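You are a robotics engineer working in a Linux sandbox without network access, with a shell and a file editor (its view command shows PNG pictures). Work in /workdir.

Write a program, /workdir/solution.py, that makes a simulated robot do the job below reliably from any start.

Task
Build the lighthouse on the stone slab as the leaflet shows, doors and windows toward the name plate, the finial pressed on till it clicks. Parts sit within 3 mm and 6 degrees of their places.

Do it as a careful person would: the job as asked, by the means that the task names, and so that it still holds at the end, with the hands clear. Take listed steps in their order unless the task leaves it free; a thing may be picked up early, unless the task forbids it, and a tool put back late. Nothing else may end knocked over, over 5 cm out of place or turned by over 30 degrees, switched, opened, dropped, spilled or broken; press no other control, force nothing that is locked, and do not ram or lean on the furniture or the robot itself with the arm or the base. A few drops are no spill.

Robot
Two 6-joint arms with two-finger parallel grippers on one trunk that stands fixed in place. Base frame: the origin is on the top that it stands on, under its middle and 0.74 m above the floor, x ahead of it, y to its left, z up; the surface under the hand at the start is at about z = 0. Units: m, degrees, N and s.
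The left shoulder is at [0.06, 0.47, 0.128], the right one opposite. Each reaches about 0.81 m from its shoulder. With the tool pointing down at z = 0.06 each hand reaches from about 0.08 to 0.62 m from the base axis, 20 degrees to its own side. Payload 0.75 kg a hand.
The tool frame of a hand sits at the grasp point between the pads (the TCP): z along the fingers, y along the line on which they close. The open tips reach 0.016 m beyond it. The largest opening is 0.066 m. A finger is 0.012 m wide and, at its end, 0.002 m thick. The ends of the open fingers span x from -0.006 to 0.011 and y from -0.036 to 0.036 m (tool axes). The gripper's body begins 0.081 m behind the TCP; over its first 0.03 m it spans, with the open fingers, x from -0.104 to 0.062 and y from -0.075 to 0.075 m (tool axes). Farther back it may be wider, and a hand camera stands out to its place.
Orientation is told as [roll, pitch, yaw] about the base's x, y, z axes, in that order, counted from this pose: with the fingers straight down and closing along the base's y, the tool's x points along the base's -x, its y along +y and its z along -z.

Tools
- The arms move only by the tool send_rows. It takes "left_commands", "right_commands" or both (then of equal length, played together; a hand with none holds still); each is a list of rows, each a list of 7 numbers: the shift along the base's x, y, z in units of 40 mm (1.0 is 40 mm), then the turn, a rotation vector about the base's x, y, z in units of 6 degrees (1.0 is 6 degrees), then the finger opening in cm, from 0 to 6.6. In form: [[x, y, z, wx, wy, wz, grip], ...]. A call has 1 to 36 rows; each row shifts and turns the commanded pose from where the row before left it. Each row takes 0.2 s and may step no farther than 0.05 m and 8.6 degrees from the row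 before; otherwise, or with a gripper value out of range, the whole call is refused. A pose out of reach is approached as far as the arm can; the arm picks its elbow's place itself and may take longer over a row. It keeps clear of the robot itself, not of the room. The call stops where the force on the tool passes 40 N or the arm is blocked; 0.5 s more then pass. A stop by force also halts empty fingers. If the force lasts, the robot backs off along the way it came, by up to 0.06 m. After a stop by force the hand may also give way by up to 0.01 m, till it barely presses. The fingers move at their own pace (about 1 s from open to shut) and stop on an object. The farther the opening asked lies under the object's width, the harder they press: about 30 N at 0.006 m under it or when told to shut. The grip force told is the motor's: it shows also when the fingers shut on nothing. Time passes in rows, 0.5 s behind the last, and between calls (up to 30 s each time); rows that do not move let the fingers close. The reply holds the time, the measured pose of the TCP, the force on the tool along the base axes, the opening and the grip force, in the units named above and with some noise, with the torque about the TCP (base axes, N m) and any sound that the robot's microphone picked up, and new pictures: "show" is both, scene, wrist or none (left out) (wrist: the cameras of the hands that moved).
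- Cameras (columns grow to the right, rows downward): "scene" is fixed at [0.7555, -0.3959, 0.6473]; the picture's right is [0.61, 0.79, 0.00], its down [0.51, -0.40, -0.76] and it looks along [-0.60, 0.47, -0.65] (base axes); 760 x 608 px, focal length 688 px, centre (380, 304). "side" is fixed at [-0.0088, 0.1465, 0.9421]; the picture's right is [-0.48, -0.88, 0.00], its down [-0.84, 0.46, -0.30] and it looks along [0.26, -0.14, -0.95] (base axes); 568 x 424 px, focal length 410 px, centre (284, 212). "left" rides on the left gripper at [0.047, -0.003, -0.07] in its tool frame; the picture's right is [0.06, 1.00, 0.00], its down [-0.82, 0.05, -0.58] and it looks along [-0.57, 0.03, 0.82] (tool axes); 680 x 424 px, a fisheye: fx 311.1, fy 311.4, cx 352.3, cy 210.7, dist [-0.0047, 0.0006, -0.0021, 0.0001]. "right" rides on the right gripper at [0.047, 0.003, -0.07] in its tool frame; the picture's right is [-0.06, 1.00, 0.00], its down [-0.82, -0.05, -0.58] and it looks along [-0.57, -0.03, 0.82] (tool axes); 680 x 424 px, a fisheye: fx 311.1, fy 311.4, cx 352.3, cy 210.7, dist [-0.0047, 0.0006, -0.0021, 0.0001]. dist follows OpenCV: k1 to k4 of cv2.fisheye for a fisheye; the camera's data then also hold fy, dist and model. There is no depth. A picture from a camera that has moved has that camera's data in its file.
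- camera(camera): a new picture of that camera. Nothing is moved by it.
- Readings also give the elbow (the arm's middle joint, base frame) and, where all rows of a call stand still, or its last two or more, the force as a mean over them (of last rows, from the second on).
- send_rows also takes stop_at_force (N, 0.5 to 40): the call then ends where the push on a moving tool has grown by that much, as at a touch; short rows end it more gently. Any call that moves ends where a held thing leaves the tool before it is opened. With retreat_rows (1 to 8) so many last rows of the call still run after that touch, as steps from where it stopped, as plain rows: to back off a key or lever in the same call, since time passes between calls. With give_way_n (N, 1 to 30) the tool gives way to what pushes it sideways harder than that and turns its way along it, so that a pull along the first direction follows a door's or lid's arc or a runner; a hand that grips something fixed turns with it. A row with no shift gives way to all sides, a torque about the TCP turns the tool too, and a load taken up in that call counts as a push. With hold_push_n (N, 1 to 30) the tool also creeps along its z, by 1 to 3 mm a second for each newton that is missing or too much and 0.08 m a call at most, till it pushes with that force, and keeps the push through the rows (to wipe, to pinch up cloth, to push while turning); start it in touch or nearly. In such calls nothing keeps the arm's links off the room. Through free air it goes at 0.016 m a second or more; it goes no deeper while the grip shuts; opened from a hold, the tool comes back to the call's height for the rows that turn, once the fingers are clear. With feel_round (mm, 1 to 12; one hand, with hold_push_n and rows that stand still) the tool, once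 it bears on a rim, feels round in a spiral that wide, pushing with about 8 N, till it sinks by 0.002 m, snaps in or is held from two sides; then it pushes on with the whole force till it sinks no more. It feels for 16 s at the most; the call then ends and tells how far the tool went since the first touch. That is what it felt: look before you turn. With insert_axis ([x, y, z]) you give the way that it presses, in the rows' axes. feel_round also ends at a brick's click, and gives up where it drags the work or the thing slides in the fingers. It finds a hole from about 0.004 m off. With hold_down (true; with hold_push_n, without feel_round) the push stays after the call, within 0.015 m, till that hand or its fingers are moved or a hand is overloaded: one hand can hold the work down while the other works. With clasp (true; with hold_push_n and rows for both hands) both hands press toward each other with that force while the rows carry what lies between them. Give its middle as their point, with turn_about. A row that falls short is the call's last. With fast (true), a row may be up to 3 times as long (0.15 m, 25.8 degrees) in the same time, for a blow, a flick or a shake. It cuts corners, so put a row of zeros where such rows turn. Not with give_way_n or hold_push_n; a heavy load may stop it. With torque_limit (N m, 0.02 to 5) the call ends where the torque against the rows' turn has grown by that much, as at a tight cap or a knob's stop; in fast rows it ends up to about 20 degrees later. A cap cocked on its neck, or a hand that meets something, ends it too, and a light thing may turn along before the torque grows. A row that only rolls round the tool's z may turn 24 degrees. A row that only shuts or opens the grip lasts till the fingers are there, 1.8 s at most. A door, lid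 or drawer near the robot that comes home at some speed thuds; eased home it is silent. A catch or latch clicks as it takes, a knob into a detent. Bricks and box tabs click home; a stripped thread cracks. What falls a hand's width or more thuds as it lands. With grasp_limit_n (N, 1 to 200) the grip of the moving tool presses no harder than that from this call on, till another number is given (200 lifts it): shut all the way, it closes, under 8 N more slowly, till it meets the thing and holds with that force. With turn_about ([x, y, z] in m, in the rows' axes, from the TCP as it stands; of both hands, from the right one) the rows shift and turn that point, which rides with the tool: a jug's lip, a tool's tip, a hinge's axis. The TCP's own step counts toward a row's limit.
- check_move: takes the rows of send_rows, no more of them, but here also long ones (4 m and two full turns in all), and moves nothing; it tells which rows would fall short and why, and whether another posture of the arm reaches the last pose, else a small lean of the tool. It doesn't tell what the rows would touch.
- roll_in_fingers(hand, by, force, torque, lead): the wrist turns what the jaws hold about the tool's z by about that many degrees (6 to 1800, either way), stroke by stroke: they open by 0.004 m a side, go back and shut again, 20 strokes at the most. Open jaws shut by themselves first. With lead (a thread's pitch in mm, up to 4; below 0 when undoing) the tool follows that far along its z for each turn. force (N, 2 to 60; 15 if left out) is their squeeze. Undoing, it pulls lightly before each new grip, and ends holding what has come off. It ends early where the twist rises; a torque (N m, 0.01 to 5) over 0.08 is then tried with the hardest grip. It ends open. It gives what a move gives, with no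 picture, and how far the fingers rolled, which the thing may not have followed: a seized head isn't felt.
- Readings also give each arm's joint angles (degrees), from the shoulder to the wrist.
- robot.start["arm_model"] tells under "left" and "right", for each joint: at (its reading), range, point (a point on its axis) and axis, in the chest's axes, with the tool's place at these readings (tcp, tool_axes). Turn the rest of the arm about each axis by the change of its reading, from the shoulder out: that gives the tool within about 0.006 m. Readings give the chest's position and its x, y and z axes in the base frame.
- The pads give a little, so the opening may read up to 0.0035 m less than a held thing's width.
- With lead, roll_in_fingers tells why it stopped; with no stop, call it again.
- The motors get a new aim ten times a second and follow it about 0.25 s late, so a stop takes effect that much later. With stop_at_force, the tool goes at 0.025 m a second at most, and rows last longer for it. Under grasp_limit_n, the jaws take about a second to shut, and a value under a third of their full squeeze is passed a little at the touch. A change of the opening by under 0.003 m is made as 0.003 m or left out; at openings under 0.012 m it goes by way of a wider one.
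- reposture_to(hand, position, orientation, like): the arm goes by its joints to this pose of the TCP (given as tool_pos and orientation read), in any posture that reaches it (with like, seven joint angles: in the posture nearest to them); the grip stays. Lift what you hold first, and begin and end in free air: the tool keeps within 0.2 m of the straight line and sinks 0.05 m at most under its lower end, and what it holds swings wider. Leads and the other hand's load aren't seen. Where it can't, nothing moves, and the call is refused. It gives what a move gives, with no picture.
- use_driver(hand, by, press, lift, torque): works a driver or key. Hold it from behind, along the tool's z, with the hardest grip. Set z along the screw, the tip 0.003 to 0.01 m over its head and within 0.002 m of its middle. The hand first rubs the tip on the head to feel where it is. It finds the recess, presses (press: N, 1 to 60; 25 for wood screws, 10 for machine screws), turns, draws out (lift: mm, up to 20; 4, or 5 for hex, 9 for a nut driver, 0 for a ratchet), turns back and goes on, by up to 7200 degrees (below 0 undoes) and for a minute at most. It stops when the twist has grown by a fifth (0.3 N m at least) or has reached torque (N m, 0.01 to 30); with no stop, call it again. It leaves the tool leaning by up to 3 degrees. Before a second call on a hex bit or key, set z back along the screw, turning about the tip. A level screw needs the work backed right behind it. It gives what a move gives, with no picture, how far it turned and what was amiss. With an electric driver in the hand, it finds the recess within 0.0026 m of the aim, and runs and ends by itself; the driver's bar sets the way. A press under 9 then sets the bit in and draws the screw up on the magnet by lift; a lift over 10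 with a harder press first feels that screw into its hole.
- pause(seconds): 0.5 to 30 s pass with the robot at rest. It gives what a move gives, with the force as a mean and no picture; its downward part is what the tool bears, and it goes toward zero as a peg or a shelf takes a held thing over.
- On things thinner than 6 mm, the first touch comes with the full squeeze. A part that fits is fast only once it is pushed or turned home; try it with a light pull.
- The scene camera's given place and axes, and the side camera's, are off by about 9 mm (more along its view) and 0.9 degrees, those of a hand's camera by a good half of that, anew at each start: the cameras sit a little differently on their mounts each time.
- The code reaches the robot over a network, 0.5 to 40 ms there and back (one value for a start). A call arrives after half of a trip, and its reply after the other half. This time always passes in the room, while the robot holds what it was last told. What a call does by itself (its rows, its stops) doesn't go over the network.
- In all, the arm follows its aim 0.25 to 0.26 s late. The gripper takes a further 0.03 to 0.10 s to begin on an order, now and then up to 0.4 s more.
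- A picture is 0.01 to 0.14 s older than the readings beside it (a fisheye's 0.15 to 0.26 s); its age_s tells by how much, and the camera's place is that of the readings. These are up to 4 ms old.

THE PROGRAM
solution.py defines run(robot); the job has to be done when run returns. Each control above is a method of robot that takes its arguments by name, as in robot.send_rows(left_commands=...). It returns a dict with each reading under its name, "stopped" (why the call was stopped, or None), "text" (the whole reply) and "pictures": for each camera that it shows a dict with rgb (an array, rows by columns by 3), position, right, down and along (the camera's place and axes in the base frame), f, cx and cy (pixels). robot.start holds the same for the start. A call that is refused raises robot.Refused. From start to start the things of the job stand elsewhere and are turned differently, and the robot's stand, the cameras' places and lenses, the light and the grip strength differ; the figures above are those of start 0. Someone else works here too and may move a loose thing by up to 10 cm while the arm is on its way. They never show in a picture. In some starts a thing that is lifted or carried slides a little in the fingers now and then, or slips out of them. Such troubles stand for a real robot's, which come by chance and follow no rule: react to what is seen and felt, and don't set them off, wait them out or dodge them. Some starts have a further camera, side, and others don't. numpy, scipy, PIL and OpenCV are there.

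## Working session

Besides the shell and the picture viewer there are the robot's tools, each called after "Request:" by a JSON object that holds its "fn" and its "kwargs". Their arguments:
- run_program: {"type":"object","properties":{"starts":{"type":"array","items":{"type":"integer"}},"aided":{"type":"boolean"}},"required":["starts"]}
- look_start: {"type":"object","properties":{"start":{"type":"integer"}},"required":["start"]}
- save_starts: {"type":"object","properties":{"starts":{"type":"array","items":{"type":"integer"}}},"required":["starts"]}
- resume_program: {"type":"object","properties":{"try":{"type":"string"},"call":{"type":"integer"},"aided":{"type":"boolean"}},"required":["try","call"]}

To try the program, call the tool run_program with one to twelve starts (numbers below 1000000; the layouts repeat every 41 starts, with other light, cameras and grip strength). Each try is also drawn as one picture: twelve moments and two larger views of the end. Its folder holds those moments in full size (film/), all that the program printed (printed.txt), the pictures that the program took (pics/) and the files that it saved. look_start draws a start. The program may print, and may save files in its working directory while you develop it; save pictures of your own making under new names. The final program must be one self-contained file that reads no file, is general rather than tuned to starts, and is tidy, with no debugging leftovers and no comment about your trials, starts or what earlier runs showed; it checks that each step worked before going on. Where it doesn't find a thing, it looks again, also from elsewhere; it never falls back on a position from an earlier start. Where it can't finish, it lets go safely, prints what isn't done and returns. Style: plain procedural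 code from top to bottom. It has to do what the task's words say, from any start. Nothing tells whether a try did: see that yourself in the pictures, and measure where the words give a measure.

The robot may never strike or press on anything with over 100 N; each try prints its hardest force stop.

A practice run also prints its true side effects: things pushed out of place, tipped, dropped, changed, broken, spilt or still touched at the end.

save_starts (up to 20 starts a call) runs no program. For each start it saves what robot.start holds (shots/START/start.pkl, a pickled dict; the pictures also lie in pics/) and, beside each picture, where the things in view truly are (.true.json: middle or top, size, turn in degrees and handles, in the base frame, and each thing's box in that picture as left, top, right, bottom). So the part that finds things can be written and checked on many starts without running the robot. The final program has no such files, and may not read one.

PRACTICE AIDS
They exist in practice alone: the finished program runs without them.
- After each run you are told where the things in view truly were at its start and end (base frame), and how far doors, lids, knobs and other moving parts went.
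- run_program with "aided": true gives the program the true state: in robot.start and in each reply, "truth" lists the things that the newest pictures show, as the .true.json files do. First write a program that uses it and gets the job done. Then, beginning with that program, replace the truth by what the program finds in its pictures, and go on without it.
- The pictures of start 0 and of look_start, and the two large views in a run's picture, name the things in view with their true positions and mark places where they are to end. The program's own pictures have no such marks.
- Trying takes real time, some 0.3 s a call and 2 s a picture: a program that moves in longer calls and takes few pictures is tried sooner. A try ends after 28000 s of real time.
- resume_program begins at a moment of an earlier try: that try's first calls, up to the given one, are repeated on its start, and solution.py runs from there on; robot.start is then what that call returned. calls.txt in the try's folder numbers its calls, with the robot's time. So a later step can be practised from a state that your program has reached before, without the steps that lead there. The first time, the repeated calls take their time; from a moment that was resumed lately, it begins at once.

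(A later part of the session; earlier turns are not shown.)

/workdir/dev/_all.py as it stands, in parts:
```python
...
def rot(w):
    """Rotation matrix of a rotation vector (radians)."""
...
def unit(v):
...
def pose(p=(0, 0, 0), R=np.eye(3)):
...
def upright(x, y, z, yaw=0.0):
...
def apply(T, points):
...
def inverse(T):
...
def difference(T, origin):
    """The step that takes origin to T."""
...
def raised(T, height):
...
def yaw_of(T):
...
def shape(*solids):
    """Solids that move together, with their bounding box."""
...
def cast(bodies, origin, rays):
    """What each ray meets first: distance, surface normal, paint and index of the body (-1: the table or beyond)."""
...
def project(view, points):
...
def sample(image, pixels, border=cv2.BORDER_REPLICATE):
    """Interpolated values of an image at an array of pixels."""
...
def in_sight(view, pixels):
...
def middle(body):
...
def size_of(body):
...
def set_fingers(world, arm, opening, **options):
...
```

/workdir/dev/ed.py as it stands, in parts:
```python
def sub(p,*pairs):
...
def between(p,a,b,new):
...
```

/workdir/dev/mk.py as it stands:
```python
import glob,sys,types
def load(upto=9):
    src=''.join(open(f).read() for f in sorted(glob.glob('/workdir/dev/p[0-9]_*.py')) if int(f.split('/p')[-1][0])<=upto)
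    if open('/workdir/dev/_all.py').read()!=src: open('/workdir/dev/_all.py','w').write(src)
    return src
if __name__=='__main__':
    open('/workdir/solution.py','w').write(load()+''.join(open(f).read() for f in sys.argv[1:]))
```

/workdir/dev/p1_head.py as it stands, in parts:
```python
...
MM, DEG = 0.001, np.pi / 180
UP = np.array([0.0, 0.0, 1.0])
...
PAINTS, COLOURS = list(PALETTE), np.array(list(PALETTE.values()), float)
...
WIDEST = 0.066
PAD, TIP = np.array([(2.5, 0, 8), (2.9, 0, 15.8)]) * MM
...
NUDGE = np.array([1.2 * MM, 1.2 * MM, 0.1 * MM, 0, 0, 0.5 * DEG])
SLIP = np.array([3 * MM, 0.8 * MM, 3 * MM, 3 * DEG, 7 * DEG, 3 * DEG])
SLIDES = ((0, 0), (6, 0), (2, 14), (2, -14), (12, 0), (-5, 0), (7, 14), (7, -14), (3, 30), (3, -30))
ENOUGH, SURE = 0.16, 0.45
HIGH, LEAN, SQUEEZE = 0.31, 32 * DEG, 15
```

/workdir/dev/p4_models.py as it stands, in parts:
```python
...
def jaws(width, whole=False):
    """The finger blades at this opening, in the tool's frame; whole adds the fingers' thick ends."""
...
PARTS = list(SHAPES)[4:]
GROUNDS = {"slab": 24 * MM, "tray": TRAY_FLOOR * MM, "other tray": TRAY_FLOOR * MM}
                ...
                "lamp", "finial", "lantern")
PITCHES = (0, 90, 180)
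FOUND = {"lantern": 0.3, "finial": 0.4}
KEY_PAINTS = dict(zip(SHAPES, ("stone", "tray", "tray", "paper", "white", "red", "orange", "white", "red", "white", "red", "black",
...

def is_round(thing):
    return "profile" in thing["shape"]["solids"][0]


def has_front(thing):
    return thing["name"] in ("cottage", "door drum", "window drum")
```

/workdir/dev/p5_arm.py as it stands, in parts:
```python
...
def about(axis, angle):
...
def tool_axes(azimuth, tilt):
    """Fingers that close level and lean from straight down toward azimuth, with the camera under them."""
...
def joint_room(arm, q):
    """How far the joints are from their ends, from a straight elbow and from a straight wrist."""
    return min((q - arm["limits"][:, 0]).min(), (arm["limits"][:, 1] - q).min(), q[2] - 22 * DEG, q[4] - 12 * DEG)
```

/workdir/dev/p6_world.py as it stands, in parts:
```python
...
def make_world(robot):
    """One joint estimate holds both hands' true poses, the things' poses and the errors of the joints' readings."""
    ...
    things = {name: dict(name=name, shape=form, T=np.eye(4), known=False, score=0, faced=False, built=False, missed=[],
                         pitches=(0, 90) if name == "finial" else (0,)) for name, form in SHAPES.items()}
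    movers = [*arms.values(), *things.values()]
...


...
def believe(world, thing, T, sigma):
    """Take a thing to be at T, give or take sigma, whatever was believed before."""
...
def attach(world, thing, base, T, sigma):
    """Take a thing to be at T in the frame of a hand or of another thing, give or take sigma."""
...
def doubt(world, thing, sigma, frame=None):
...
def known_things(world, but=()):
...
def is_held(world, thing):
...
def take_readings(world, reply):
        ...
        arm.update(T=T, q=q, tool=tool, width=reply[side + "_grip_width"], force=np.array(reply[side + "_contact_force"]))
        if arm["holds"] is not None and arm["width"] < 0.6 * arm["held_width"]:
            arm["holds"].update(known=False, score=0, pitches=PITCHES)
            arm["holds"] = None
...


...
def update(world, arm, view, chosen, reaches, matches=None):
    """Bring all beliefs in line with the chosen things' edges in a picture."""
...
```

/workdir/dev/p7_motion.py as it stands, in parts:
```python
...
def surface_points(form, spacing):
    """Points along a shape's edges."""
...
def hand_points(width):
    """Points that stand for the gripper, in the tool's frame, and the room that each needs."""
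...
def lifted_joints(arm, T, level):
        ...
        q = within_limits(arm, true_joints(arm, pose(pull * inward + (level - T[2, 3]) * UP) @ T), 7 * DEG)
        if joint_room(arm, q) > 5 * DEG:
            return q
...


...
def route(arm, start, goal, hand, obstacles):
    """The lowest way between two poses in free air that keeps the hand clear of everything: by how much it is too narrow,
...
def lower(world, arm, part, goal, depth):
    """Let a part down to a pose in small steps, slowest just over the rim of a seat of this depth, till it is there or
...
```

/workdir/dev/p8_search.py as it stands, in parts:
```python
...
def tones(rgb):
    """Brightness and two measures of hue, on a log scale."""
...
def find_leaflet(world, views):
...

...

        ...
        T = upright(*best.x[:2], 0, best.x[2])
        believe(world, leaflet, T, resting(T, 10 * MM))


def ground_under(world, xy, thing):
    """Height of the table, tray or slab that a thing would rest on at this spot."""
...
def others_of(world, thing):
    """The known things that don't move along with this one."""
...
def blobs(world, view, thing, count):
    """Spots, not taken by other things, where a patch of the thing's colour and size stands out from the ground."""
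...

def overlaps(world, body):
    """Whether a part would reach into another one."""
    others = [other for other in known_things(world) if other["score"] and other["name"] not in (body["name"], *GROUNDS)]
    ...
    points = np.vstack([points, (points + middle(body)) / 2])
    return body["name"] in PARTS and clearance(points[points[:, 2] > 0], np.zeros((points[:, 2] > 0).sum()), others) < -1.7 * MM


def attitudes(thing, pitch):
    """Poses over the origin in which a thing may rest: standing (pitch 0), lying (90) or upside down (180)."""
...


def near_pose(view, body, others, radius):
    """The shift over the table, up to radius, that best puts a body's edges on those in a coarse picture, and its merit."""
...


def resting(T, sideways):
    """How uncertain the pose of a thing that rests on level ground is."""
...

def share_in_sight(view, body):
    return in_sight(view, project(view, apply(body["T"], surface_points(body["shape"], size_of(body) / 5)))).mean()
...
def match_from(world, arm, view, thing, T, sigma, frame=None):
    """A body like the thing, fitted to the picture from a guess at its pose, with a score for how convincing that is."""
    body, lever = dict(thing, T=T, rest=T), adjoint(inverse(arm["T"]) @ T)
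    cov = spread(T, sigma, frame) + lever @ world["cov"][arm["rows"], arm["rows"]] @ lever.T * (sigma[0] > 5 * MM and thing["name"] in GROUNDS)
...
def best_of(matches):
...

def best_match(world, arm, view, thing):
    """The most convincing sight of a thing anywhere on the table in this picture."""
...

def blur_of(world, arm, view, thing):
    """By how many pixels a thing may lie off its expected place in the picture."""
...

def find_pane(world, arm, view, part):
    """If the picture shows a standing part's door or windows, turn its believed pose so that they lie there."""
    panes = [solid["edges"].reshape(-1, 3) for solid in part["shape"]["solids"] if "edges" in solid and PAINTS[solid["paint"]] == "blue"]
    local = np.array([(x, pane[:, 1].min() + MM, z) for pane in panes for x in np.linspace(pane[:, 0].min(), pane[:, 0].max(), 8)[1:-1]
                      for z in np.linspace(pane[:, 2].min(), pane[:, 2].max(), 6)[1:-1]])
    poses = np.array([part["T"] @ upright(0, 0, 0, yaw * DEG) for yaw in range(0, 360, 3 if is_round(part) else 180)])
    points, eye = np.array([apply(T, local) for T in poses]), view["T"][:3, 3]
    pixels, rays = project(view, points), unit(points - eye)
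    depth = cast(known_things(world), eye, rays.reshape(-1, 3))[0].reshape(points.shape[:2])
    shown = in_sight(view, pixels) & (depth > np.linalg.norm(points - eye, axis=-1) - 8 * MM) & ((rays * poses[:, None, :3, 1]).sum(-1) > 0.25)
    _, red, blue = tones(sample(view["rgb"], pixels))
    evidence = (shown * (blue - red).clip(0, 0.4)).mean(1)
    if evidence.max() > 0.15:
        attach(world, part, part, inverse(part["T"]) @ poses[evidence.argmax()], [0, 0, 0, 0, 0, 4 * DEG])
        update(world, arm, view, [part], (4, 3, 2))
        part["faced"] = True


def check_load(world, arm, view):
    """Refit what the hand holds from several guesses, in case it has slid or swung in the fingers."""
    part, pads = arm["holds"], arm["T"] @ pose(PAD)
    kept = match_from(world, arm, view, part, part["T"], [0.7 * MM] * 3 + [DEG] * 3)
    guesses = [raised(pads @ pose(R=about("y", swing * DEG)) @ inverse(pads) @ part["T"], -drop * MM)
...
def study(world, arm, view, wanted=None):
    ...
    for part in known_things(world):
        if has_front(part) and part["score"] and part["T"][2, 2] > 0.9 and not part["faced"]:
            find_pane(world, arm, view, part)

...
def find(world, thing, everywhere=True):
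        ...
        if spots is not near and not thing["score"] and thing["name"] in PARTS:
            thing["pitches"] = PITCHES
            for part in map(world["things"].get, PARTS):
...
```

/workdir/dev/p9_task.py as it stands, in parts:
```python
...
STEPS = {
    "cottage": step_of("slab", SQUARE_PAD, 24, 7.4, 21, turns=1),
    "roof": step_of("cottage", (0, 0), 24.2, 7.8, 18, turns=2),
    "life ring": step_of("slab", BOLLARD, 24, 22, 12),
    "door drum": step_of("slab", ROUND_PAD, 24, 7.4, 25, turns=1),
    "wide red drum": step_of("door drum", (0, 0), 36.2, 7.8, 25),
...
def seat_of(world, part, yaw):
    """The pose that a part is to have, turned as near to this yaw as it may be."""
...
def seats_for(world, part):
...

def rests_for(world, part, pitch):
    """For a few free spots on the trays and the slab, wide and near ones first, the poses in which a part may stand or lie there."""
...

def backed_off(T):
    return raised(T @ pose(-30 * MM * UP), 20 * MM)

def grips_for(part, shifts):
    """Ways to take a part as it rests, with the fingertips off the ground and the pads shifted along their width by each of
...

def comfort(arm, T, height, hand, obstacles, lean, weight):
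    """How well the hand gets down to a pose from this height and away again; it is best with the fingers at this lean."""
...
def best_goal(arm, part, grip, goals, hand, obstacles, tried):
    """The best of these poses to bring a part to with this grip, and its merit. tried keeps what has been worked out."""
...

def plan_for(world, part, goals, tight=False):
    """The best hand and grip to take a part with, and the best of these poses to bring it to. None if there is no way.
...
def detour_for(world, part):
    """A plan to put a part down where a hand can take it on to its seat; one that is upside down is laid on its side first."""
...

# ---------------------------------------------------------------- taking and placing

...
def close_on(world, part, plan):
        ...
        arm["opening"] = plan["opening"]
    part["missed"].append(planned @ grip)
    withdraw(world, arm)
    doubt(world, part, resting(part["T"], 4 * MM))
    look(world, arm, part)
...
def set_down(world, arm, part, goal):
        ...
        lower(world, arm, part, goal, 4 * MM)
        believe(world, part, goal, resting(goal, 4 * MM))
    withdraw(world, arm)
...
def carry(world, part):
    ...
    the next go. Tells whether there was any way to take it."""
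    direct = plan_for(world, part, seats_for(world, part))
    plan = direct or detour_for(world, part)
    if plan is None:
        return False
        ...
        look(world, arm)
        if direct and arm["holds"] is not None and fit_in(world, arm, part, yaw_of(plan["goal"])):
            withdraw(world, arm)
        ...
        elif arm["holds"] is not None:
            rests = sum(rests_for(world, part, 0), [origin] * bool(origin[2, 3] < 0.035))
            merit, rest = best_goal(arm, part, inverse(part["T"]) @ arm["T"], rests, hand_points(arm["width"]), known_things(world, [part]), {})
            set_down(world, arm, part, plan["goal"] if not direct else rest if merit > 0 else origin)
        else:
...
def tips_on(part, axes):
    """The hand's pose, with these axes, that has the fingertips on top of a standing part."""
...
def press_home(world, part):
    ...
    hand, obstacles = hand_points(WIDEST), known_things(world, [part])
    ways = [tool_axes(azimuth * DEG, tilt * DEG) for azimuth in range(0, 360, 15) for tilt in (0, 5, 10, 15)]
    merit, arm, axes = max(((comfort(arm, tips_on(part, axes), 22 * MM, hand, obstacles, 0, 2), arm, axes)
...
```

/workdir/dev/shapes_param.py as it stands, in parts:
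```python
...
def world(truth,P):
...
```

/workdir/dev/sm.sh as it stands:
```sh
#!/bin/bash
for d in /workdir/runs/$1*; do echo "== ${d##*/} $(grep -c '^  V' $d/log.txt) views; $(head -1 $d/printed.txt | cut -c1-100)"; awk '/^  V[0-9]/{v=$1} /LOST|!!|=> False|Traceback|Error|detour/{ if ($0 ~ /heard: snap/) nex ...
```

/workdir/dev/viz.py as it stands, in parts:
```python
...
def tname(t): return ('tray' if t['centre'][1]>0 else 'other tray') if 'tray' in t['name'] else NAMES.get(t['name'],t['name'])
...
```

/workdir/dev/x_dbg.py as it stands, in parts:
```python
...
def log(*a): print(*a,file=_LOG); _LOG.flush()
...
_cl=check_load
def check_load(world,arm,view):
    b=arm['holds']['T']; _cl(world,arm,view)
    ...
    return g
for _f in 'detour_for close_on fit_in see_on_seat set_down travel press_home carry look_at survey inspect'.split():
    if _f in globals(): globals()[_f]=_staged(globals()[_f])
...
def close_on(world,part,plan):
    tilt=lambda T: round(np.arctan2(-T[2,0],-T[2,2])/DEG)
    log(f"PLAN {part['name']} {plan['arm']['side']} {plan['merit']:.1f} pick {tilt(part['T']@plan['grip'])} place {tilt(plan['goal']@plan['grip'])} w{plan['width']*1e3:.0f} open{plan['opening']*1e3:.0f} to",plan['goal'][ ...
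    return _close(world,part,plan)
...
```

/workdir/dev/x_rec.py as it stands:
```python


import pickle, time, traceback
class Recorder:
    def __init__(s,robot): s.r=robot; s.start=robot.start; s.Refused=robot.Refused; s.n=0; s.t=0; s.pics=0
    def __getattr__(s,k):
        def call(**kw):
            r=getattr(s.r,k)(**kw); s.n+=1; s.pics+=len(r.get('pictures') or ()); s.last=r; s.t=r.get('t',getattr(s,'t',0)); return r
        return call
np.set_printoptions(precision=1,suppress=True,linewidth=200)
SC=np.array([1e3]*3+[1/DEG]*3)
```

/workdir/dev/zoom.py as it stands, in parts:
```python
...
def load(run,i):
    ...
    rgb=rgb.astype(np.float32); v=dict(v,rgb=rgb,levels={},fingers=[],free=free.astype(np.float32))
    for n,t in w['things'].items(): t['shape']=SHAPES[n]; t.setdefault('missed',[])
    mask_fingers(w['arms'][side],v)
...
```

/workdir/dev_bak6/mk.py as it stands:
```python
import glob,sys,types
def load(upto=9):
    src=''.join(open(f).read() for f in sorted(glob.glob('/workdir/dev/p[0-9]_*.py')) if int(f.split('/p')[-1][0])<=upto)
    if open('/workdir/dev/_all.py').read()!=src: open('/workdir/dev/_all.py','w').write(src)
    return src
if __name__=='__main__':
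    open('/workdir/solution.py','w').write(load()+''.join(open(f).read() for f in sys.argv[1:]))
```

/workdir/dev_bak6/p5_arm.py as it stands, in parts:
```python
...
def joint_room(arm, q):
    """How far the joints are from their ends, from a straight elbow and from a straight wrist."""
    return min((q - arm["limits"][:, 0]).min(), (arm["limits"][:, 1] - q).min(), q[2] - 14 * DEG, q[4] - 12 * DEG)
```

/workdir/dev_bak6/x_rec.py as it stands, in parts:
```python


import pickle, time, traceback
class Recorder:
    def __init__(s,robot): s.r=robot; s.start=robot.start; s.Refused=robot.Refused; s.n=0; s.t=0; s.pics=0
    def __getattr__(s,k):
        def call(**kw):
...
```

```bash
cd /workdir/dev && python3 - <<'E'
from ed import *
sub('p5_arm.py',("q[2] - 22 * DEG","q[2] - 14 * DEG"))
sub('p7_motion.py',("if joint_room(arm, q) > 5 * DEG:","if joint_room(arm, q) > 0 and q[2] > 25 * DEG:"))
sub('p4_models.py',("PITCHES = (0, 90, 180)\n",'''# The turns (rotation vectors in degrees) by which a part may have toppled on level ground.
TOPPLED = {**{name: [(0, 93, 0), (0, 180, 0)] if "drum" in name else [(0, 90, 0)] for name in PARTS},
           "cottage": [(90, 0, 0), (0, 90, 0)], "roof": [(90, 0, 0), (0, 90, 0), (145, 0, 0)],
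           "gallery": [(0, 90, 0), (0, 180, 0)], "dome": [(0, 90, 0), (0, 136, 0)]}
'''),
('''


def is_round''','''

def is_round'''),
('''def has_front''','''def stands(thing):
    return thing["T"][2, 2] > 0.9


def has_front'''))
sub('p1_head.py',("SLIDES = ","ASKEW = [6 * MM] * 3 + [12 * DEG] * 3\nSLIDES = "))
sub('p6_world.py',('pitches=(0, 90) if name == "finial" else (0,))','may="lie" if name == "finial" else "stand")'),
('''arm["width"] < 0.6 * arm["held_width"]:
            arm["holds"].update(known=False, score=0, pitches=PITCHES)''','''(arm["width"] < 0.6 * arm["held_width"] or "left the tool" in reply["text"]):
            arm["holds"].update(known=False, score=0, may="lean")'''))
between('p8_search.py','def attitudes(','def near_pose(','''def lowest(body):
    return apply(body["T"], surface_points(body["shape"], size_of(body) / 30))[:, 2].min()


def attitudes(thing, toppled, yaws):
    """Poses in which a thing, toppled by this turn, rests with its middle over the origin."""
    body = dict(thing, T=pose(R=rot(np.radians(toppled))))
    return [upright(0, 0, 0, yaw * DEG) @ pose(-np.r_[middle(body)[:2], lowest(body)]) @ body["T"] for yaw in yaws]


''')
between('p8_search.py','def resting(','def share_in_sight(','''def resting(thing, T, sideways):
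    """How uncertain the pose of a thing that rests on level ground is. A turn that doesn't show counts as none."""
    if abs(T[2, 2]) < 0.99:
        return [sideways, sideways, 0.3 * MM, 3 * DEG, 3 * DEG, 15 * DEG]
    return [sideways, sideways, 0.3 * MM, 0.2 * DEG, 0.2 * DEG, 15 * DEG * (has_front(thing) or not is_round(thing))]


''')
between('p8_search.py','def best_match(','def blur_of(','''def leaning_matches(world, arm, view, match):
    """Fits of a thing that may lean on something, from a fit of it on level ground."""
    for lean in np.radians([(0, 0, 0), (20, 0, 0), (-20, 0, 0), (0, 20, 0), (0, -20, 0)]):
        T = pose(middle(match), rot(lean)) @ pose(-middle(match)) @ match["T"]
        fitted = match_from(world, arm, view, match, raised(T, lowest(match) - lowest(dict(match, T=T))), ASKEW)
        if -4 * MM < lowest(fitted) - lowest(match) < 18 * MM:
            yield dict(fitted, rest=fitted["T"], score=0.8 * fitted["score"])


def best_match(world, arm, view, thing):
    """The most convincing sight of a thing anywhere on the table in this picture."""
    others, spots, matches = others_of(world, thing), blobs(world, view, thing, 4), []
    radius = size_of(thing) * (0.45 if thing["name"] == "lantern" else 0.25)
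    for toppled in [(0, 0, 0)] + (TOPPLED[thing["name"]] if thing["may"] != "stand" else []):
        span = 360 if sum(toppled) % 180 or thing["name"] == "slab" else 1 if is_round(thing) else 180
        guesses = [near_pose(view, dict(thing, T=pose((*spot, ground_under(world, spot, thing))) @ way), others, radius)
                   for way in attitudes(thing, toppled, range(-90, span - 90, 15)) for spot in spots]
        guesses = [T for _, T in sorted(guesses, key=lambda guess: -guess[0])[:10] if not overlaps(world, dict(thing, T=T), 5 * MM)]
        matches += [match_from(world, arm, view, thing, T, resting(thing, T, 20 * MM)) for T in guesses[:4]]
    for match in sorted(matches, key=lambda match: -match["score"])[:3 * (thing["may"] == "lean")]:
        matches += leaning_matches(world, arm, view, match)
    return best_of(match for match in matches if not overlaps(world, match, 1.7 * MM))


def adopt(world, arm, view, thing, match):
    """Take a match as the thing's new place. The slab takes along what is built on it."""
    riders = [(part, inverse(thing["T"]) @ part["T"]) for part in known_things(world) if part["built"] and thing["name"] == "slab"]
    turn = about("z", yaw_of(match["T"] @ inverse(match["rest"])))
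    believe(world, thing, pose((*match["T"][:2, 3], match["rest"][2, 3]), turn @ match["rest"][:3, :3]), [0.1, 0.1, *match["sigma"][2:]])
    thing.update(score=match["score"], faced=False)
    update(world, arm, view, [thing], (100, 3, 2), match["matches"])
    for part, T in riders:
        attach(world, part, thing, T, NUDGE / 2)


''')
between('p8_search.py','def find_pane(','def check_load(','''def find_pane(world, arm, view, part):
    """If the picture shows a part's door or windows, turn its believed pose so that they lie there.
    Only they tell whether a cottage that has toppled is upside down."""
    panes = [solid["edges"].reshape(-1, 3) for solid in part["shape"]["solids"] if "edges" in solid and PAINTS[solid["paint"]] == "blue"]
    local = np.array([(x, pane[:, 1].min() + MM, z) for pane in panes for x in np.linspace(pane[:, 0].min(), pane[:, 0].max(), 8)[1:-1]
                      for z in np.linspace(pane[:, 2].min(), pane[:, 2].max(), 6)[1:-1]])
    flips = [np.eye(4)] + [pose(part["shape"]["high"] * UP, about("y", np.pi))] * (part["may"] != "stand" and not is_round(part))
    poses = np.array([part["T"] @ flip @ upright(0, 0, 0, yaw * DEG) for flip in flips for yaw in range(0, 360, 3 if is_round(part) else 180)])
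    points, eye = np.array([apply(T, local) for T in poses]), view["T"][:3, 3]
    pixels, rays = project(view, points), unit(points - eye)
    depth = cast(known_things(world), eye, rays.reshape(-1, 3))[0].reshape(points.shape[:2])
    shown = in_sight(view, pixels) & (depth > np.linalg.norm(points - eye, axis=-1) - 8 * MM) & ((rays * poses[:, None, :3, 1]).sum(-1) > 0.25)
    _, red, blue = tones(sample(view["rgb"], pixels))
    evidence = (shown * (blue - red).clip(0, 0.4)).mean(1)
    if evidence.max() > max(0.15, 0 if is_round(part) else 1.1 * np.sort(evidence)[-2]):
        attach(world, part, part, inverse(part["T"]) @ poses[evidence.argmax()], np.zeros(6))
        doubt(world, part, [0, 0, 0, 0, 0, 4 * DEG], part["T"])
        update(world, arm, view, [part], (4, 3, 2))
        part["faced"] = True


''')
sub('p8_search.py',
("believe(world, leaflet, T, resting(T, 10 * MM))","believe(world, leaflet, T, resting(leaflet, T, 10 * MM))"),
('def overlaps(world, body):\n    """Whether a part would reach into another one."""','def overlaps(world, body, depth):\n    """Whether a part would reach this deep into another one."""'),
("others) < -1.7 * MM","others) < -depth"),
("dict(thing, T=T, rest=T)","dict(thing, T=T, rest=T, sigma=sigma)"),
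('''if has_front(part) and part["score"] and part["T"][2, 2] > 0.9 and not part["faced"]:
            find_pane''','''if has_front(part) and part["score"] and not part["faced"]:
            find_pane'''),
('part["score"] and part["T"][2, 2] > 0.9 and not part["faced"]:\n            look_at','part["score"] and stands(part) and not part["faced"]:\n            look_at'),
('thing["pitches"] = PITCHES','thing["may"] = "lean"'),
)
between('p9_task.py','def rests_for(','def backed_off(','''def rests_for(world, part, toppled=(0, 0, 0)):
    """For a few free spots on the trays and the slab, wide and near ones first, the poses in which a part may rest there."""
    cell, spots = 4 * MM, []
    grid = np.stack(np.meshgrid(*[np.arange(-30, 31) * cell] * 2, [0]), -1).reshape(-1, 3)
    things = known_things(world, [part] * is_held(world, part))
    for ground in (thing for thing in things if thing["name"] in GROUNDS):
        points, eye = apply(ground["T"], grid + GROUNDS[ground["name"]] * UP), ground["T"][:3, 3] + 5 * UP
        bare = np.abs(cast(things, eye, unit(points - eye))[0] - np.linalg.norm(points - eye, axis=1)) < MM
        room = cv2.distanceTransform(np.uint8(bare).reshape(61, 61), cv2.DIST_L2, 5).ravel() * cell
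        for _ in range(3):
            spots += [(room.max(), points[room.argmax()])] * bool(room.max() > 0.4 * size_of(part) + cell)
            room = room * (np.linalg.norm(points - points[room.argmax()], axis=1) > 60 * MM)
    spots.sort(key=lambda spot: 0.1 * np.linalg.norm(spot[1] - middle(part)) - min(spot[0], 45 * MM))
    return [[pose(spot) @ way for way in attitudes(part, toppled, range(0, 360, 15 if any(toppled) else 30))] for _, spot in spots]


''')
between('p9_task.py','def grips_for(','def comfort(','''def closing_lines(part):
    """The directions over the table in which the fingers can shut squarely on a part as it rests."""
    x, y, z = part["T"][:3, :3].T
    if is_round(part) and abs(z[2]) > 0.99:
        return np.arctan2(x[1], x[0]) + np.arange(0, 360, 15) * DEG
    lines = [np.cross(UP, z)] + [z] * (part["name"] in ("lamp", "finial")) if is_round(part) else [x, y]
    steepest = min(abs(line[2]) for line in lines) + 0.15
    return [np.arctan2(line[1], line[0]) + turn for line in lines for turn in (0, np.pi) if abs(line[2]) < steepest]


def grips_for(part, shifts):
    """Ways to take a part as it rests, with the fingertips off the ground and the pads shifted along their width by each of
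    these distances: the tool's pose and the width between the pads."""
    points, centre = apply(part["T"], surface_points(part["shape"], 3 * MM)), apply(part["T"], STEPS[part["name"]]["grip"] * UP)
    tips = surface_points(jaws(0), 2 * MM)
    for tilt in range(0, 51, 10) if stands(part) else range(-45, 51, 5):
        for line in closing_lines(part):
            axes = tool_axes(line + 90 * DEG, tilt * DEG)
            across = (points - centre) @ axes[:, 1]
            for shift in shifts if np.ptp(across) < WIDEST - 4 * MM else ():
                T = pose(centre + axes @ ([shift, (across.max() + across.min()) / 2, 0] - PAD), axes)
                yield raised(T, max(0, points[:, 2].min() + 2 * MM - apply(T, tips)[:, 2].min())), np.ptp(across)


''')
between('p9_task.py','def plan_for(','# ---------------------------------------------------------------- taking','''def picks_for(world, part, tight=False):
    """The hands and grips that can take a part, best first; those like one that has failed rank lower.
    In a tight spot the fingers open less and may graze what is beside the part."""
    obstacles, picks = known_things(world, [part]), []
    for T, width in grips_for(part, (-3 * MM, 0, 3 * MM) if tight else (0,)):
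        opening = min(WIDEST, round(width + (5 if tight else 10) * MM, 3))
        points, room = hand_points(opening)
        hand = points, room - 2 * MM * tight
        trust = 0.8 ** sum(np.linalg.norm(difference(T, missed) * np.repeat([20, 1], 3)) < 0.5 for missed in part["missed"])
        picks += [dict(merit=trust * comfort(arm, T, 22 * MM, hand, obstacles, LEAN, 0.35 * (not tight)), arm=arm, hand=hand,
                       grip=inverse(part["T"]) @ T, width=width, opening=opening) for arm in world["arms"].values()]
    return sorted((pick for pick in picks if pick["merit"] > 0), key=lambda pick: -pick["merit"])


def plan_for(world, part, picks, goals):
    """The best of these picks, with the best of these poses to bring the part to as its goal. None if there is no way."""
    obstacles, best = known_things(world, [part]), dict(merit=0)
    tried, blocked = {side: {} for side in world["arms"]}, dict.fromkeys(world["arms"], 0)
    for pick in picks:
        arm, grip = pick["arm"], pick["grip"]
        if pick["merit"] < best["merit"] - 3:
            break
        place, goal = best_goal(arm, part, grip, goals, pick["hand"], obstacles, tried[arm["side"]])
        if place > 0 and pick["merit"] + place > best["merit"] and blocked[arm["side"]] < 6:
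            if route(arm, raised(part["T"] @ grip, 30 * MM), raised(goal @ grip, 30 * MM), pick["hand"], obstacles)[0] > 3 * MM:
                blocked[arm["side"]] += 1
            else:
                best = dict(pick, merit=pick["merit"] + place, goal=goal)
    return best if best["merit"] else None


def next_move(world, part):
    """A plan to bring a part to its seat or else to where a hand can take it on; one that is upside down is laid on its side
    first. None if no hand can take it."""
    seats, sides = seats_for(world, part), [turn for turn in TOPPLED[part["name"]] if sum(turn) < 100 and not stands(part)]
    for tight in (False, True):
        picks = picks_for(world, part, tight)
        if plan := plan_for(world, part, picks, seats):
            return dict(plan, direct=True)
        detours = []
        for goals in (goals for turn in [(0, 0, 0)] + sides for goals in rests_for(world, part, turn)):
            if plan := plan_for(world, part, picks, goals):
                there = dict(part, T=plan["goal"])
                detours.append(dict(plan, direct=False))
                if plan_for(world, there, picks_for(world, there), seats):
                    return detours[-1]
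    return max(detours, key=lambda plan: plan["merit"] + plan["goal"][2, 2], default=None)


''')
sub('p9_task.py',
('resting(part["T"], 4 * MM)','resting(part, part["T"], 4 * MM)'),
('resting(goal, 4 * MM)','resting(part, goal, 4 * MM)'),
('pitches=PITCHES','may="lean"'),
('''    part["missed"].append(planned @ grip)
''','''    part.update(missed=part["missed"] + [planned @ grip], may="lean")
'''),
('''    direct = plan_for(world, part, seats_for(world, part))
    plan = direct or detour_for(world, part)
''','''    plan = next_move(world, part)
'''),
('if direct and arm["holds"]','if plan["direct"] and arm["holds"]'),
('rests_for(world, part, 0)','rests_for(world, part)'),
('plan["goal"] if not direct else','plan["goal"] if not plan["direct"] else'),
('for tilt in (0, 5, 10, 15)]','for tilt in range(0, 40, 5)]'),
)
sub('x_dbg.py',("'detour_for close_on","'next_move close_on"),("""to",plan['goal'][:3,3]*1e3)""","""to",plan['goal'][:3,3]*1e3,'' if plan['direct'] else f"detour up{part['T'][2,2]:.1f}>{plan['goal'][2,2]:.1f}")"""))
sub('zoom.py',("t.setdefault('missed',[])","t.setdefault('missed',[]); t.setdefault('may','lie' if n=='finial' else 'stand')"))
E
cat > t_plan.py <<'E'
from viz import *
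import time,os; os.chdir('/workdir'); sys.path.insert(0,'/workdir')
import lib0
class Fake: pass
def make(s):
    r=Fake(); r.start=lib0.start(s); w=make_world(r); tr={tname(t):t for t in lib0.truth(s).values()}
    for n,t in tr.items():
        P=upright(*t['centre'][:2],t['foot_top_z'][0] if n in PARTS else 0,t['yaw']*DEG); believe(w,w['things'][n],P,[1e-3]*6); w['things'][n]['score']=1
    return w,tr
def desc(p): return 'NONE' if p is None else f"{'' if p['direct'] else '~'}{p['arm']['side'][0]}{p['merit']:.1f}/{np.arctan2(-(p['goal'] @ p['grip'])[2,0],-(p['goal'] @ p['grip'])[2,2])/DEG:.0f}"
def chainplan(w,part):
    out=[]
    for _ in range(4):
        p=next_move(w,part); out.append(desc(p))
        if p is None: break
        part['T']=p['goal']
        if p['direct']: break
    return '>'.join(out),p
def press(w,part):
    hand, obstacles = hand_points(WIDEST), known_things(w, [part])
    return max((round(comfort(arm, tips_on(part, tool_axes(a*DEG,t*DEG)), 22 * MM, hand, obstacles, 0, 2),1),arm['side'][0],t) for arm in w['arms'].values() for a in range(0,360,15) for t in range(0,40,5))
if __name__=="__main__":
  top=sys.argv[1]=='top'; rng=np.random.default_rng(0)
  for s in map(int,sys.argv[1+top:]):
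    w,tr=make(s); out=f'{s}:'; t0=time.time()
    for n in PARTS:
        part=w['things'][n]; T0=part['T']
        for turn in TOPPLED[n] if top else []:
            part['T']=pose(T0[:3,3])@attitudes(part,turn,[rng.uniform(0,360)])[0]; t1=time.time()
            print(s,n,turn,chainplan(w,part)[0],f'{time.time()-t1:.0f}s',flush=True)
        part['T']=T0
        d,p=chainplan(w,part); out+=' '+d
        part['T']=p['goal'] if p else seat_of(w,part,0); part['built']=True
    print(out,'press %s %s %s'%press(w,part),f'{time.time()-t0:.0f}s',flush=True)
E
export OMP_NUM_THREADS=1; (timeout 560 python3 t_plan.py top 1 > /tmp/p1.txt 2>&1 &) ; sleep 2; timeout 560 python3 t_plan.py 12 4 29 28 19 3 21 > /tmp/p2.txt 2>&1; sleep 200; cat /tmp/p1.txt /tmp/p2.txt
```

```text
1 cottage (90, 0, 0) ~l5.8/35>~l4.2/60>r5.9/30 15s
1 cottage (0, 90, 0) l4.7/55 1s
1 roof (90, 0, 0) r5.2/45 3s
1 roof (0, 90, 0) r5.2/60 2s
1 roof (145, 0, 0) ~r5.4/45>r5.1/60 8s
1 life ring (0, 90, 0) ~r5.8/30>r5.1/60 7s
1 door drum (0, 93, 0) l5.0/63 1s
1 door drum (0, 180, 0) ~l5.8/47>~r4.8/48>r5.8/30 90s
1 wide red drum (0, 93, 0) l5.3/48 5s
1 wide red drum (0, 180, 0) ~l5.3/52>l5.3/53 26s
1 window drum (0, 93, 0) l5.2/63 1s
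1 window drum (0, 180, 0) ~l5.4/47>l4.7/-63 29s
1 narrow red drum (0, 93, 0) l5.2/68 2s
1 narrow red drum (0, 180, 0) ~l4.7/-47>l5.2/63 100s
1 gallery (0, 90, 0) r5.2/60 4s
1 gallery (0, 180, 0) ~r4.7/65>r5.3/55 23s
1 lamp (0, 90, 0) ~r5.7/30>r5.0/45 16s
1 lantern (0, 90, 0) r4.8/65 3s
1 dome (0, 90, 0) r5.2/65 3s
1 dome (0, 136, 0) ~r5.6/31>r5.2/50 17s
12: l5.9/30 l5.7/30 ~l5.7/30>r5.7/30 r5.9/30 r6.0/30 r5.9/30 r6.0/30 l5.8/30 l5.8/30 l5.8/40 l5.7/40 l5.6/40 press 1.8 r 35 40s
4: r5.8/30 r5.7/30 r5.4/40 l5.9/30 l6.0/30 l5.9/30 l6.0/30 r5.8/30 r5.8/30 r5.9/30 r5.8/30 r5.5/30 press 2.3 l 20 23s
29: r5.9/30 r5.8/30 r5.5/20 l5.9/30 l6.0/30 l5.9/30 l6.0/30 r5.8/30 r5.8/30 r5.8/30 l5.7/30 r5.6/40 press 2.1 l 25 24s
28: r5.9/30 r5.8/30 r4.5/20 l5.7/20 l6.0/30 l5.9/30 l6.0/30 r5.8/30 r5.8/30 r5.9/30 r5.8/30 r5.7/30 press 2.3 l 20 22s
19: r5.9/30 r5.8/30 r5.4/20 l5.9/30 l6.0/30 l5.9/30 l6.0/30 r5.7/40 r5.7/40 r5.6/40 l5.8/30 l4.7/10 press 2.3 l 20 18s
3: r5.9/30 r5.8/30 r5.3/20 l5.7/20 l6.0/30 l5.9/30 l6.0/30 r5.8/30 r5.8/30 r5.9/30 l5.8/30 r5.7/30 press 2.3 l 20 23s
21: r5.7/20 r5.6/30 r5.5/30 l5.8/30 l6.0/30 l5.9/30 l6.0/30 r5.8/30 r5.8/30 r5.9/30 r5.8/30 r5.7/30 press 2.4 l 15 28s
```

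```bash
cd /workdir && cat > dev/x_drop.py <<'E'

_dropped=set(); _rng=[None]
_fit_in=fit_in
def fit_in(world,arm,part,yaw):
    if _rng[0] is None: _rng[0]=np.random.default_rng(int(world['robot'].start['pictures']['left']['rgb'].sum()))
    if part['name'] not in _dropped and _rng[0].random()<0.6: _W['drop']=_rng[0].uniform(0.1,0.9)
    _dropped.add(part['name'])
    return _fit_in(world,arm,part,yaw)
_send2=send
def send(world,arm,commands,**k):
    f=_W.pop('drop',None)
    if f is None: return _send2(world,arm,commands,**k)
    if _send2(world,arm,commands[:max(1,int(f*len(commands)))]):
        log('    !! TESTDROP',arm['holds']['name'],arm['holds']['T'][:3,3]*1e3)
        set_fingers(world,arm,arm['width']+9*MM); set_fingers(world,arm,0)
    arm['bumped']=True
    return False
E
sed -i 's/|detour\//|detour|adopt.*tilt[1-9][0-9]\//' dev/sm.sh; python3 dev/mk.py dev/x_rec.py dev/x_dbg.py
```

```text
(no output)
```

Request:
{"fn": "run_program", "kwargs": {"starts": [12,1013], "aided": true}}

```text
start 12: the program ran to its end; ended at 1293 s after 862 calls; force stops 0; side effects: none; picture: runs/028_start12/film.png
truly, at the start (base frame, m): stone slab middle [0.446, -0.016, 0.023], turned 11.0 degrees; door drum middle [0.387, -0.281, 0.027], turned 87.0 degrees; wide red drum middle [0.497, -0.192, 0.027], turned 87.0 degrees; window drum middle [0.492, -0.287, 0.027], turned 87.0 degrees; narrow red drum middle [0.392, -0.187, 0.027], turned 87.0 degrees; black gallery middle [0.371, 0.15, 0.017], turned 94.0 degrees; yellow lamp middle [0.359, 0.212, 0.019], turned 94.0 degrees; clear lantern middle [0.36, 0.267, 0.023], turned 94.0 degrees; green dome middle [0.438, 0.153, 0.022], turned 94.0 degrees; white cottage middle [0.5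, 0.167, 0.021], turned 94.0 degrees; red roof middle [0.493, 0.262, 0.021], turned 94.0 degrees; orange life ring middle [0.425, 0.272, 0.01], turned 94.0 degrees; brass finial middle [0.4, 0.212, 0.012], turned 14.0 degrees; lantern tray middle [0.429, 0.212, 0.008], turned 94.0 degrees; lighthouse leaflet middle [0.178, 0.021, 0.133], turned 91.0 degrees; tower tray middle [0.44, -0.234, 0.008], turned 87.0 degrees
truly, at the end (base frame, m): stone slab middle [0.445, -0.016, 0.023], turned 12.0 degrees; door drum middle [0.407, -0.015, 0.046], turned 12.0 degrees; wide red drum middle [0.408, -0.015, 0.082], turned 88.0 degrees; window drum middle [0.408, -0.015, 0.118], turned 13.0 degrees; narrow red drum middle [0.408, -0.014, 0.154], turned 87.0 degrees; black gallery middle [0.408, -0.014, 0.18], turned 154.0 degrees; yellow lamp middle [0.407, -0.014, 0.195], turned 19.0 degrees; clear lantern middle [0.408, -0.013, 0.199], turned 110.0 degrees; green dome middle [0.408, -0.013, 0.227], turned 96.0 degrees; white cottage middle [0.485, 0.014, 0.04], turned 13.0 degrees; red roof middle [0.484, 0.015, 0.065], turned 13.0 degrees; orange life ring middle [0.499, -0.042, 0.029], turned 151.0 degrees; brass finial middle [0.408, -0.013, 0.247], turned 67.0 degrees; toy boat middle [0.5, -0.55, 0.018], turned 160.0 degrees; tower tray middle [0.44, -0.234, 0.008], turned 87.0 degrees; lantern tray middle [0.429, 0.212, 0.008], turned 94.0 degrees
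The lighthouse is built and the finial has clicked.
calls/pics 117 cpu 266

start 1013: the program ran to its end; ended at 1228 s after 857 calls; force stops 0; side effects: none; picture: runs/028_start1013/film.png
truly, at the start (base frame, m): stone slab middle [0.332, 0.043, 0.023], turned -177.0 degrees; door drum middle [0.364, 0.319, 0.027], turned -97.0 degrees; wide red drum middle [0.248, 0.238, 0.027], turned -97.0 degrees; window drum middle [0.26, 0.332, 0.027], turned -97.0 degrees; narrow red drum middle [0.352, 0.225, 0.027], turned -97.0 degrees; black gallery middle [0.39, -0.132, 0.017], turned -93.0 degrees; yellow lamp middle [0.395, -0.196, 0.019], turned -93.0 degrees; clear lantern middle [0.387, -0.25, 0.023], turned -93.0 degrees; green dome middle [0.324, -0.126, 0.022], turned -93.0 degrees; white cottage middle [0.26, -0.133, 0.021], turned -93.0 degrees; red roof middle [0.255, -0.228, 0.021], turned -93.0 degrees; orange life ring middle [0.322, -0.247, 0.01], turned -93.0 degrees; brass finial middle [0.33, -0.199, 0.012], turned -121.0 degrees; lantern tray middle [0.325, -0.187, 0.008], turned -93.0 degrees; tower tray middle [0.308, 0.276, 0.008], turned -97.0 degrees; lighthouse leaflet middle [0.562, -0.005, 0.133], turned -92.0 degrees
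truly, at the end (base frame, m): stone slab middle [0.332, 0.044, 0.023], turned -177.0 degrees; door drum middle [0.37, 0.037, 0.046], turned -177.0 degrees; wide red drum middle [0.37, 0.037, 0.082], turned -97.0 degrees; window drum middle [0.37, 0.037, 0.118], turned -176.0 degrees; narrow red drum middle [0.37, 0.036, 0.154], turned -97.0 degrees; black gallery middle [0.37, 0.036, 0.18], turned -153.0 degrees; yellow lamp middle [0.369, 0.037, 0.195], turned 12.0 degrees; clear lantern middle [0.369, 0.036, 0.199], turned -92.0 degrees; green dome middle [0.369, 0.035, 0.227], turned -92.0 degrees; white cottage middle [0.288, 0.019, 0.04], turned -178.0 degrees; red roof middle [0.288, 0.018, 0.065], turned -178.0 degrees; orange life ring middle [0.282, 0.077, 0.029], turned -94.0 degrees; brass finial middle [0.369, 0.035, 0.247], turned -119.0 degrees; tower tray middle [0.308, 0.276, 0.008], turned -97.0 degrees; toy boat middle [0.25, 0.6, 0.018], turned -20.0 degrees; lantern tray middle [0.325, -0.187, 0.008], turned -93.0 degrees
The lighthouse is built and the finial has clicked.
calls/pics 115 cpu 279
```

```bash
cd /workdir && dev/sm.sh 028 170 14; grep -h "^      p " runs/028_start12/log.txt | tail -22; python3 dev/mk.py dev/x_rec.py dev/x_dbg.py dev/x_drop.py
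```

```text
== 028_start1013 115 views; The lighthouse is built and the finial has clicked.
V2  adopt finial 0.00>0.49 [ 333.4 -204.6 12. ] up0.0 err[ 3.4 -5.6 0. ] tilt88
V6  !! SLID cottage [ 0.1 1.3 -6.7 0.5 -0.5 -0.2]
V58  !! MOVED window drum [260. 332. 27.] [240. 266. 27.] tilt 0 since V 58
V59 LOST window drum'] 1.5s
V59  close_on window drum => False 1.7s
== 028_start12 117 views; The lighthouse is built and the finial has clicked.
  !! c 2 ['right SHORT: row 2 (row 2: joint 5 at its end (1 is at the shoulder); short by 0.024 m and 0.0 degrees)']
V1  adopt finial 0.00>0.66 [396.9 210.9 12.2] up0.0 err[-3.1 -1.1 0.2] tilt88
V22 PLAN life ring left 5.2 pick 40 place 40 w29 open39 to [451.7 -44.6 24.6] detour up1.0>1.0
V25  !! c 183 ['the left upper arm leant on something, up to 17 N']
V25  !! MOVED leaflet [178. 21. 133.] [173. 21. 133.] tilt 0 since V 25
V26  !! c 187 ['the left upper arm leant on something, up to 4 N']
V26  !! MOVED leaflet [173. 21. 133.] [168. 22. 133.] tilt 0 since V 26
V43  !! SLID door drum [-1.8 -1.1 0.2 -3.6 5.6 0. ]
V44  !! SLID door drum [ 1.6 0.9 -0.5 3. -4.5 0.8]
V95 LOST lantern'] 1.8s
      p [404.5 -16.5 275.6] [ 11.8 -28.2  43.7] [4.7 8.4 3.8]
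      p [403.9 -17.2 275.9] [ 11.8 -28.2  43.7] [ 6.7 11.3  4.7]
      p [403.9 -17.1 275.9] [ 11.8 -28.2  43.7] [5.3 8.7 3.5]
      p [405.1 -17.9 276.1] [ 11.8 -28.2  43.7] [4.7 7.  2.1]
      p [405.4 -18.1 276.1] [ 11.7 -28.2  43.6] [3.  5.9 2.4]
      p [404.7 -18.2 274.4] [ 11.7 -28.   44.2] [5.7 7.9 4.8]
      p [404.8 -17.8 273.7] [ 11.7 -28.1  44.2] [6.6 9.  8.3]
      p [404.3 -18.8 272.9] [ 11.7 -27.9  43.9] [4.  5.6 5.2]
      p [404.9 -17.7 272.9] [ 11.8 -28.1  43.9] [6.2 8.5 9.5]
      p [405.1 -18.2 272.8] [ 11.6 -28.3  44. ] [4.6 7.1 8.2]
      p [404.9 -17.9 272.5] [ 11.6 -28.5  44. ] [ 0.1 -1.7  4.5]
      p [404.6 -17.9 272.4] [ 11.8 -28.3  43.9] [1.5 1.5 7.5]
      p [404.4 -18.  272.3] [ 11.8 -28.3  43.9] [-0.3 -0.2  6.1]
      p [404.6 -17.9 272.2] [ 11.9 -28.5  43.9] [ 0.8  2.3 11.3]
      p [404.  -19.1 271.9] [ 11.6 -28.3  44. ] [1.3 0.4 9.3]
      p [404.3 -18.9 271.8] [ 11.5 -28.3  43.9] [-3.9 -5.8  6.5]
      p [404.4 -19.  271.9] [ 11.5 -28.2  44. ] [ 0.7  1.9 11.7]
      p [405.2 -18.1 271.8] [ 11.6 -28.5  43.9] [ 2.   2.1 14.4]
      p [405.3 -18.  270.9] [ 11.6 -28.4  43.9] [ 2.3  3.3 16.2]
      p [403.1 -19.4 275.2] [ 11.6 -27.9  44. ] [-1.3 -1.8 -4.5]
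      p [402.5 -20.3 326.1] [ 12.3 -29.   44. ] [-6.5 -9.3 -7.5]
      p [404.3 -17.9 318.5] [ 12.1 -28.5  44.1] [3.4 4.6 2.4]
```

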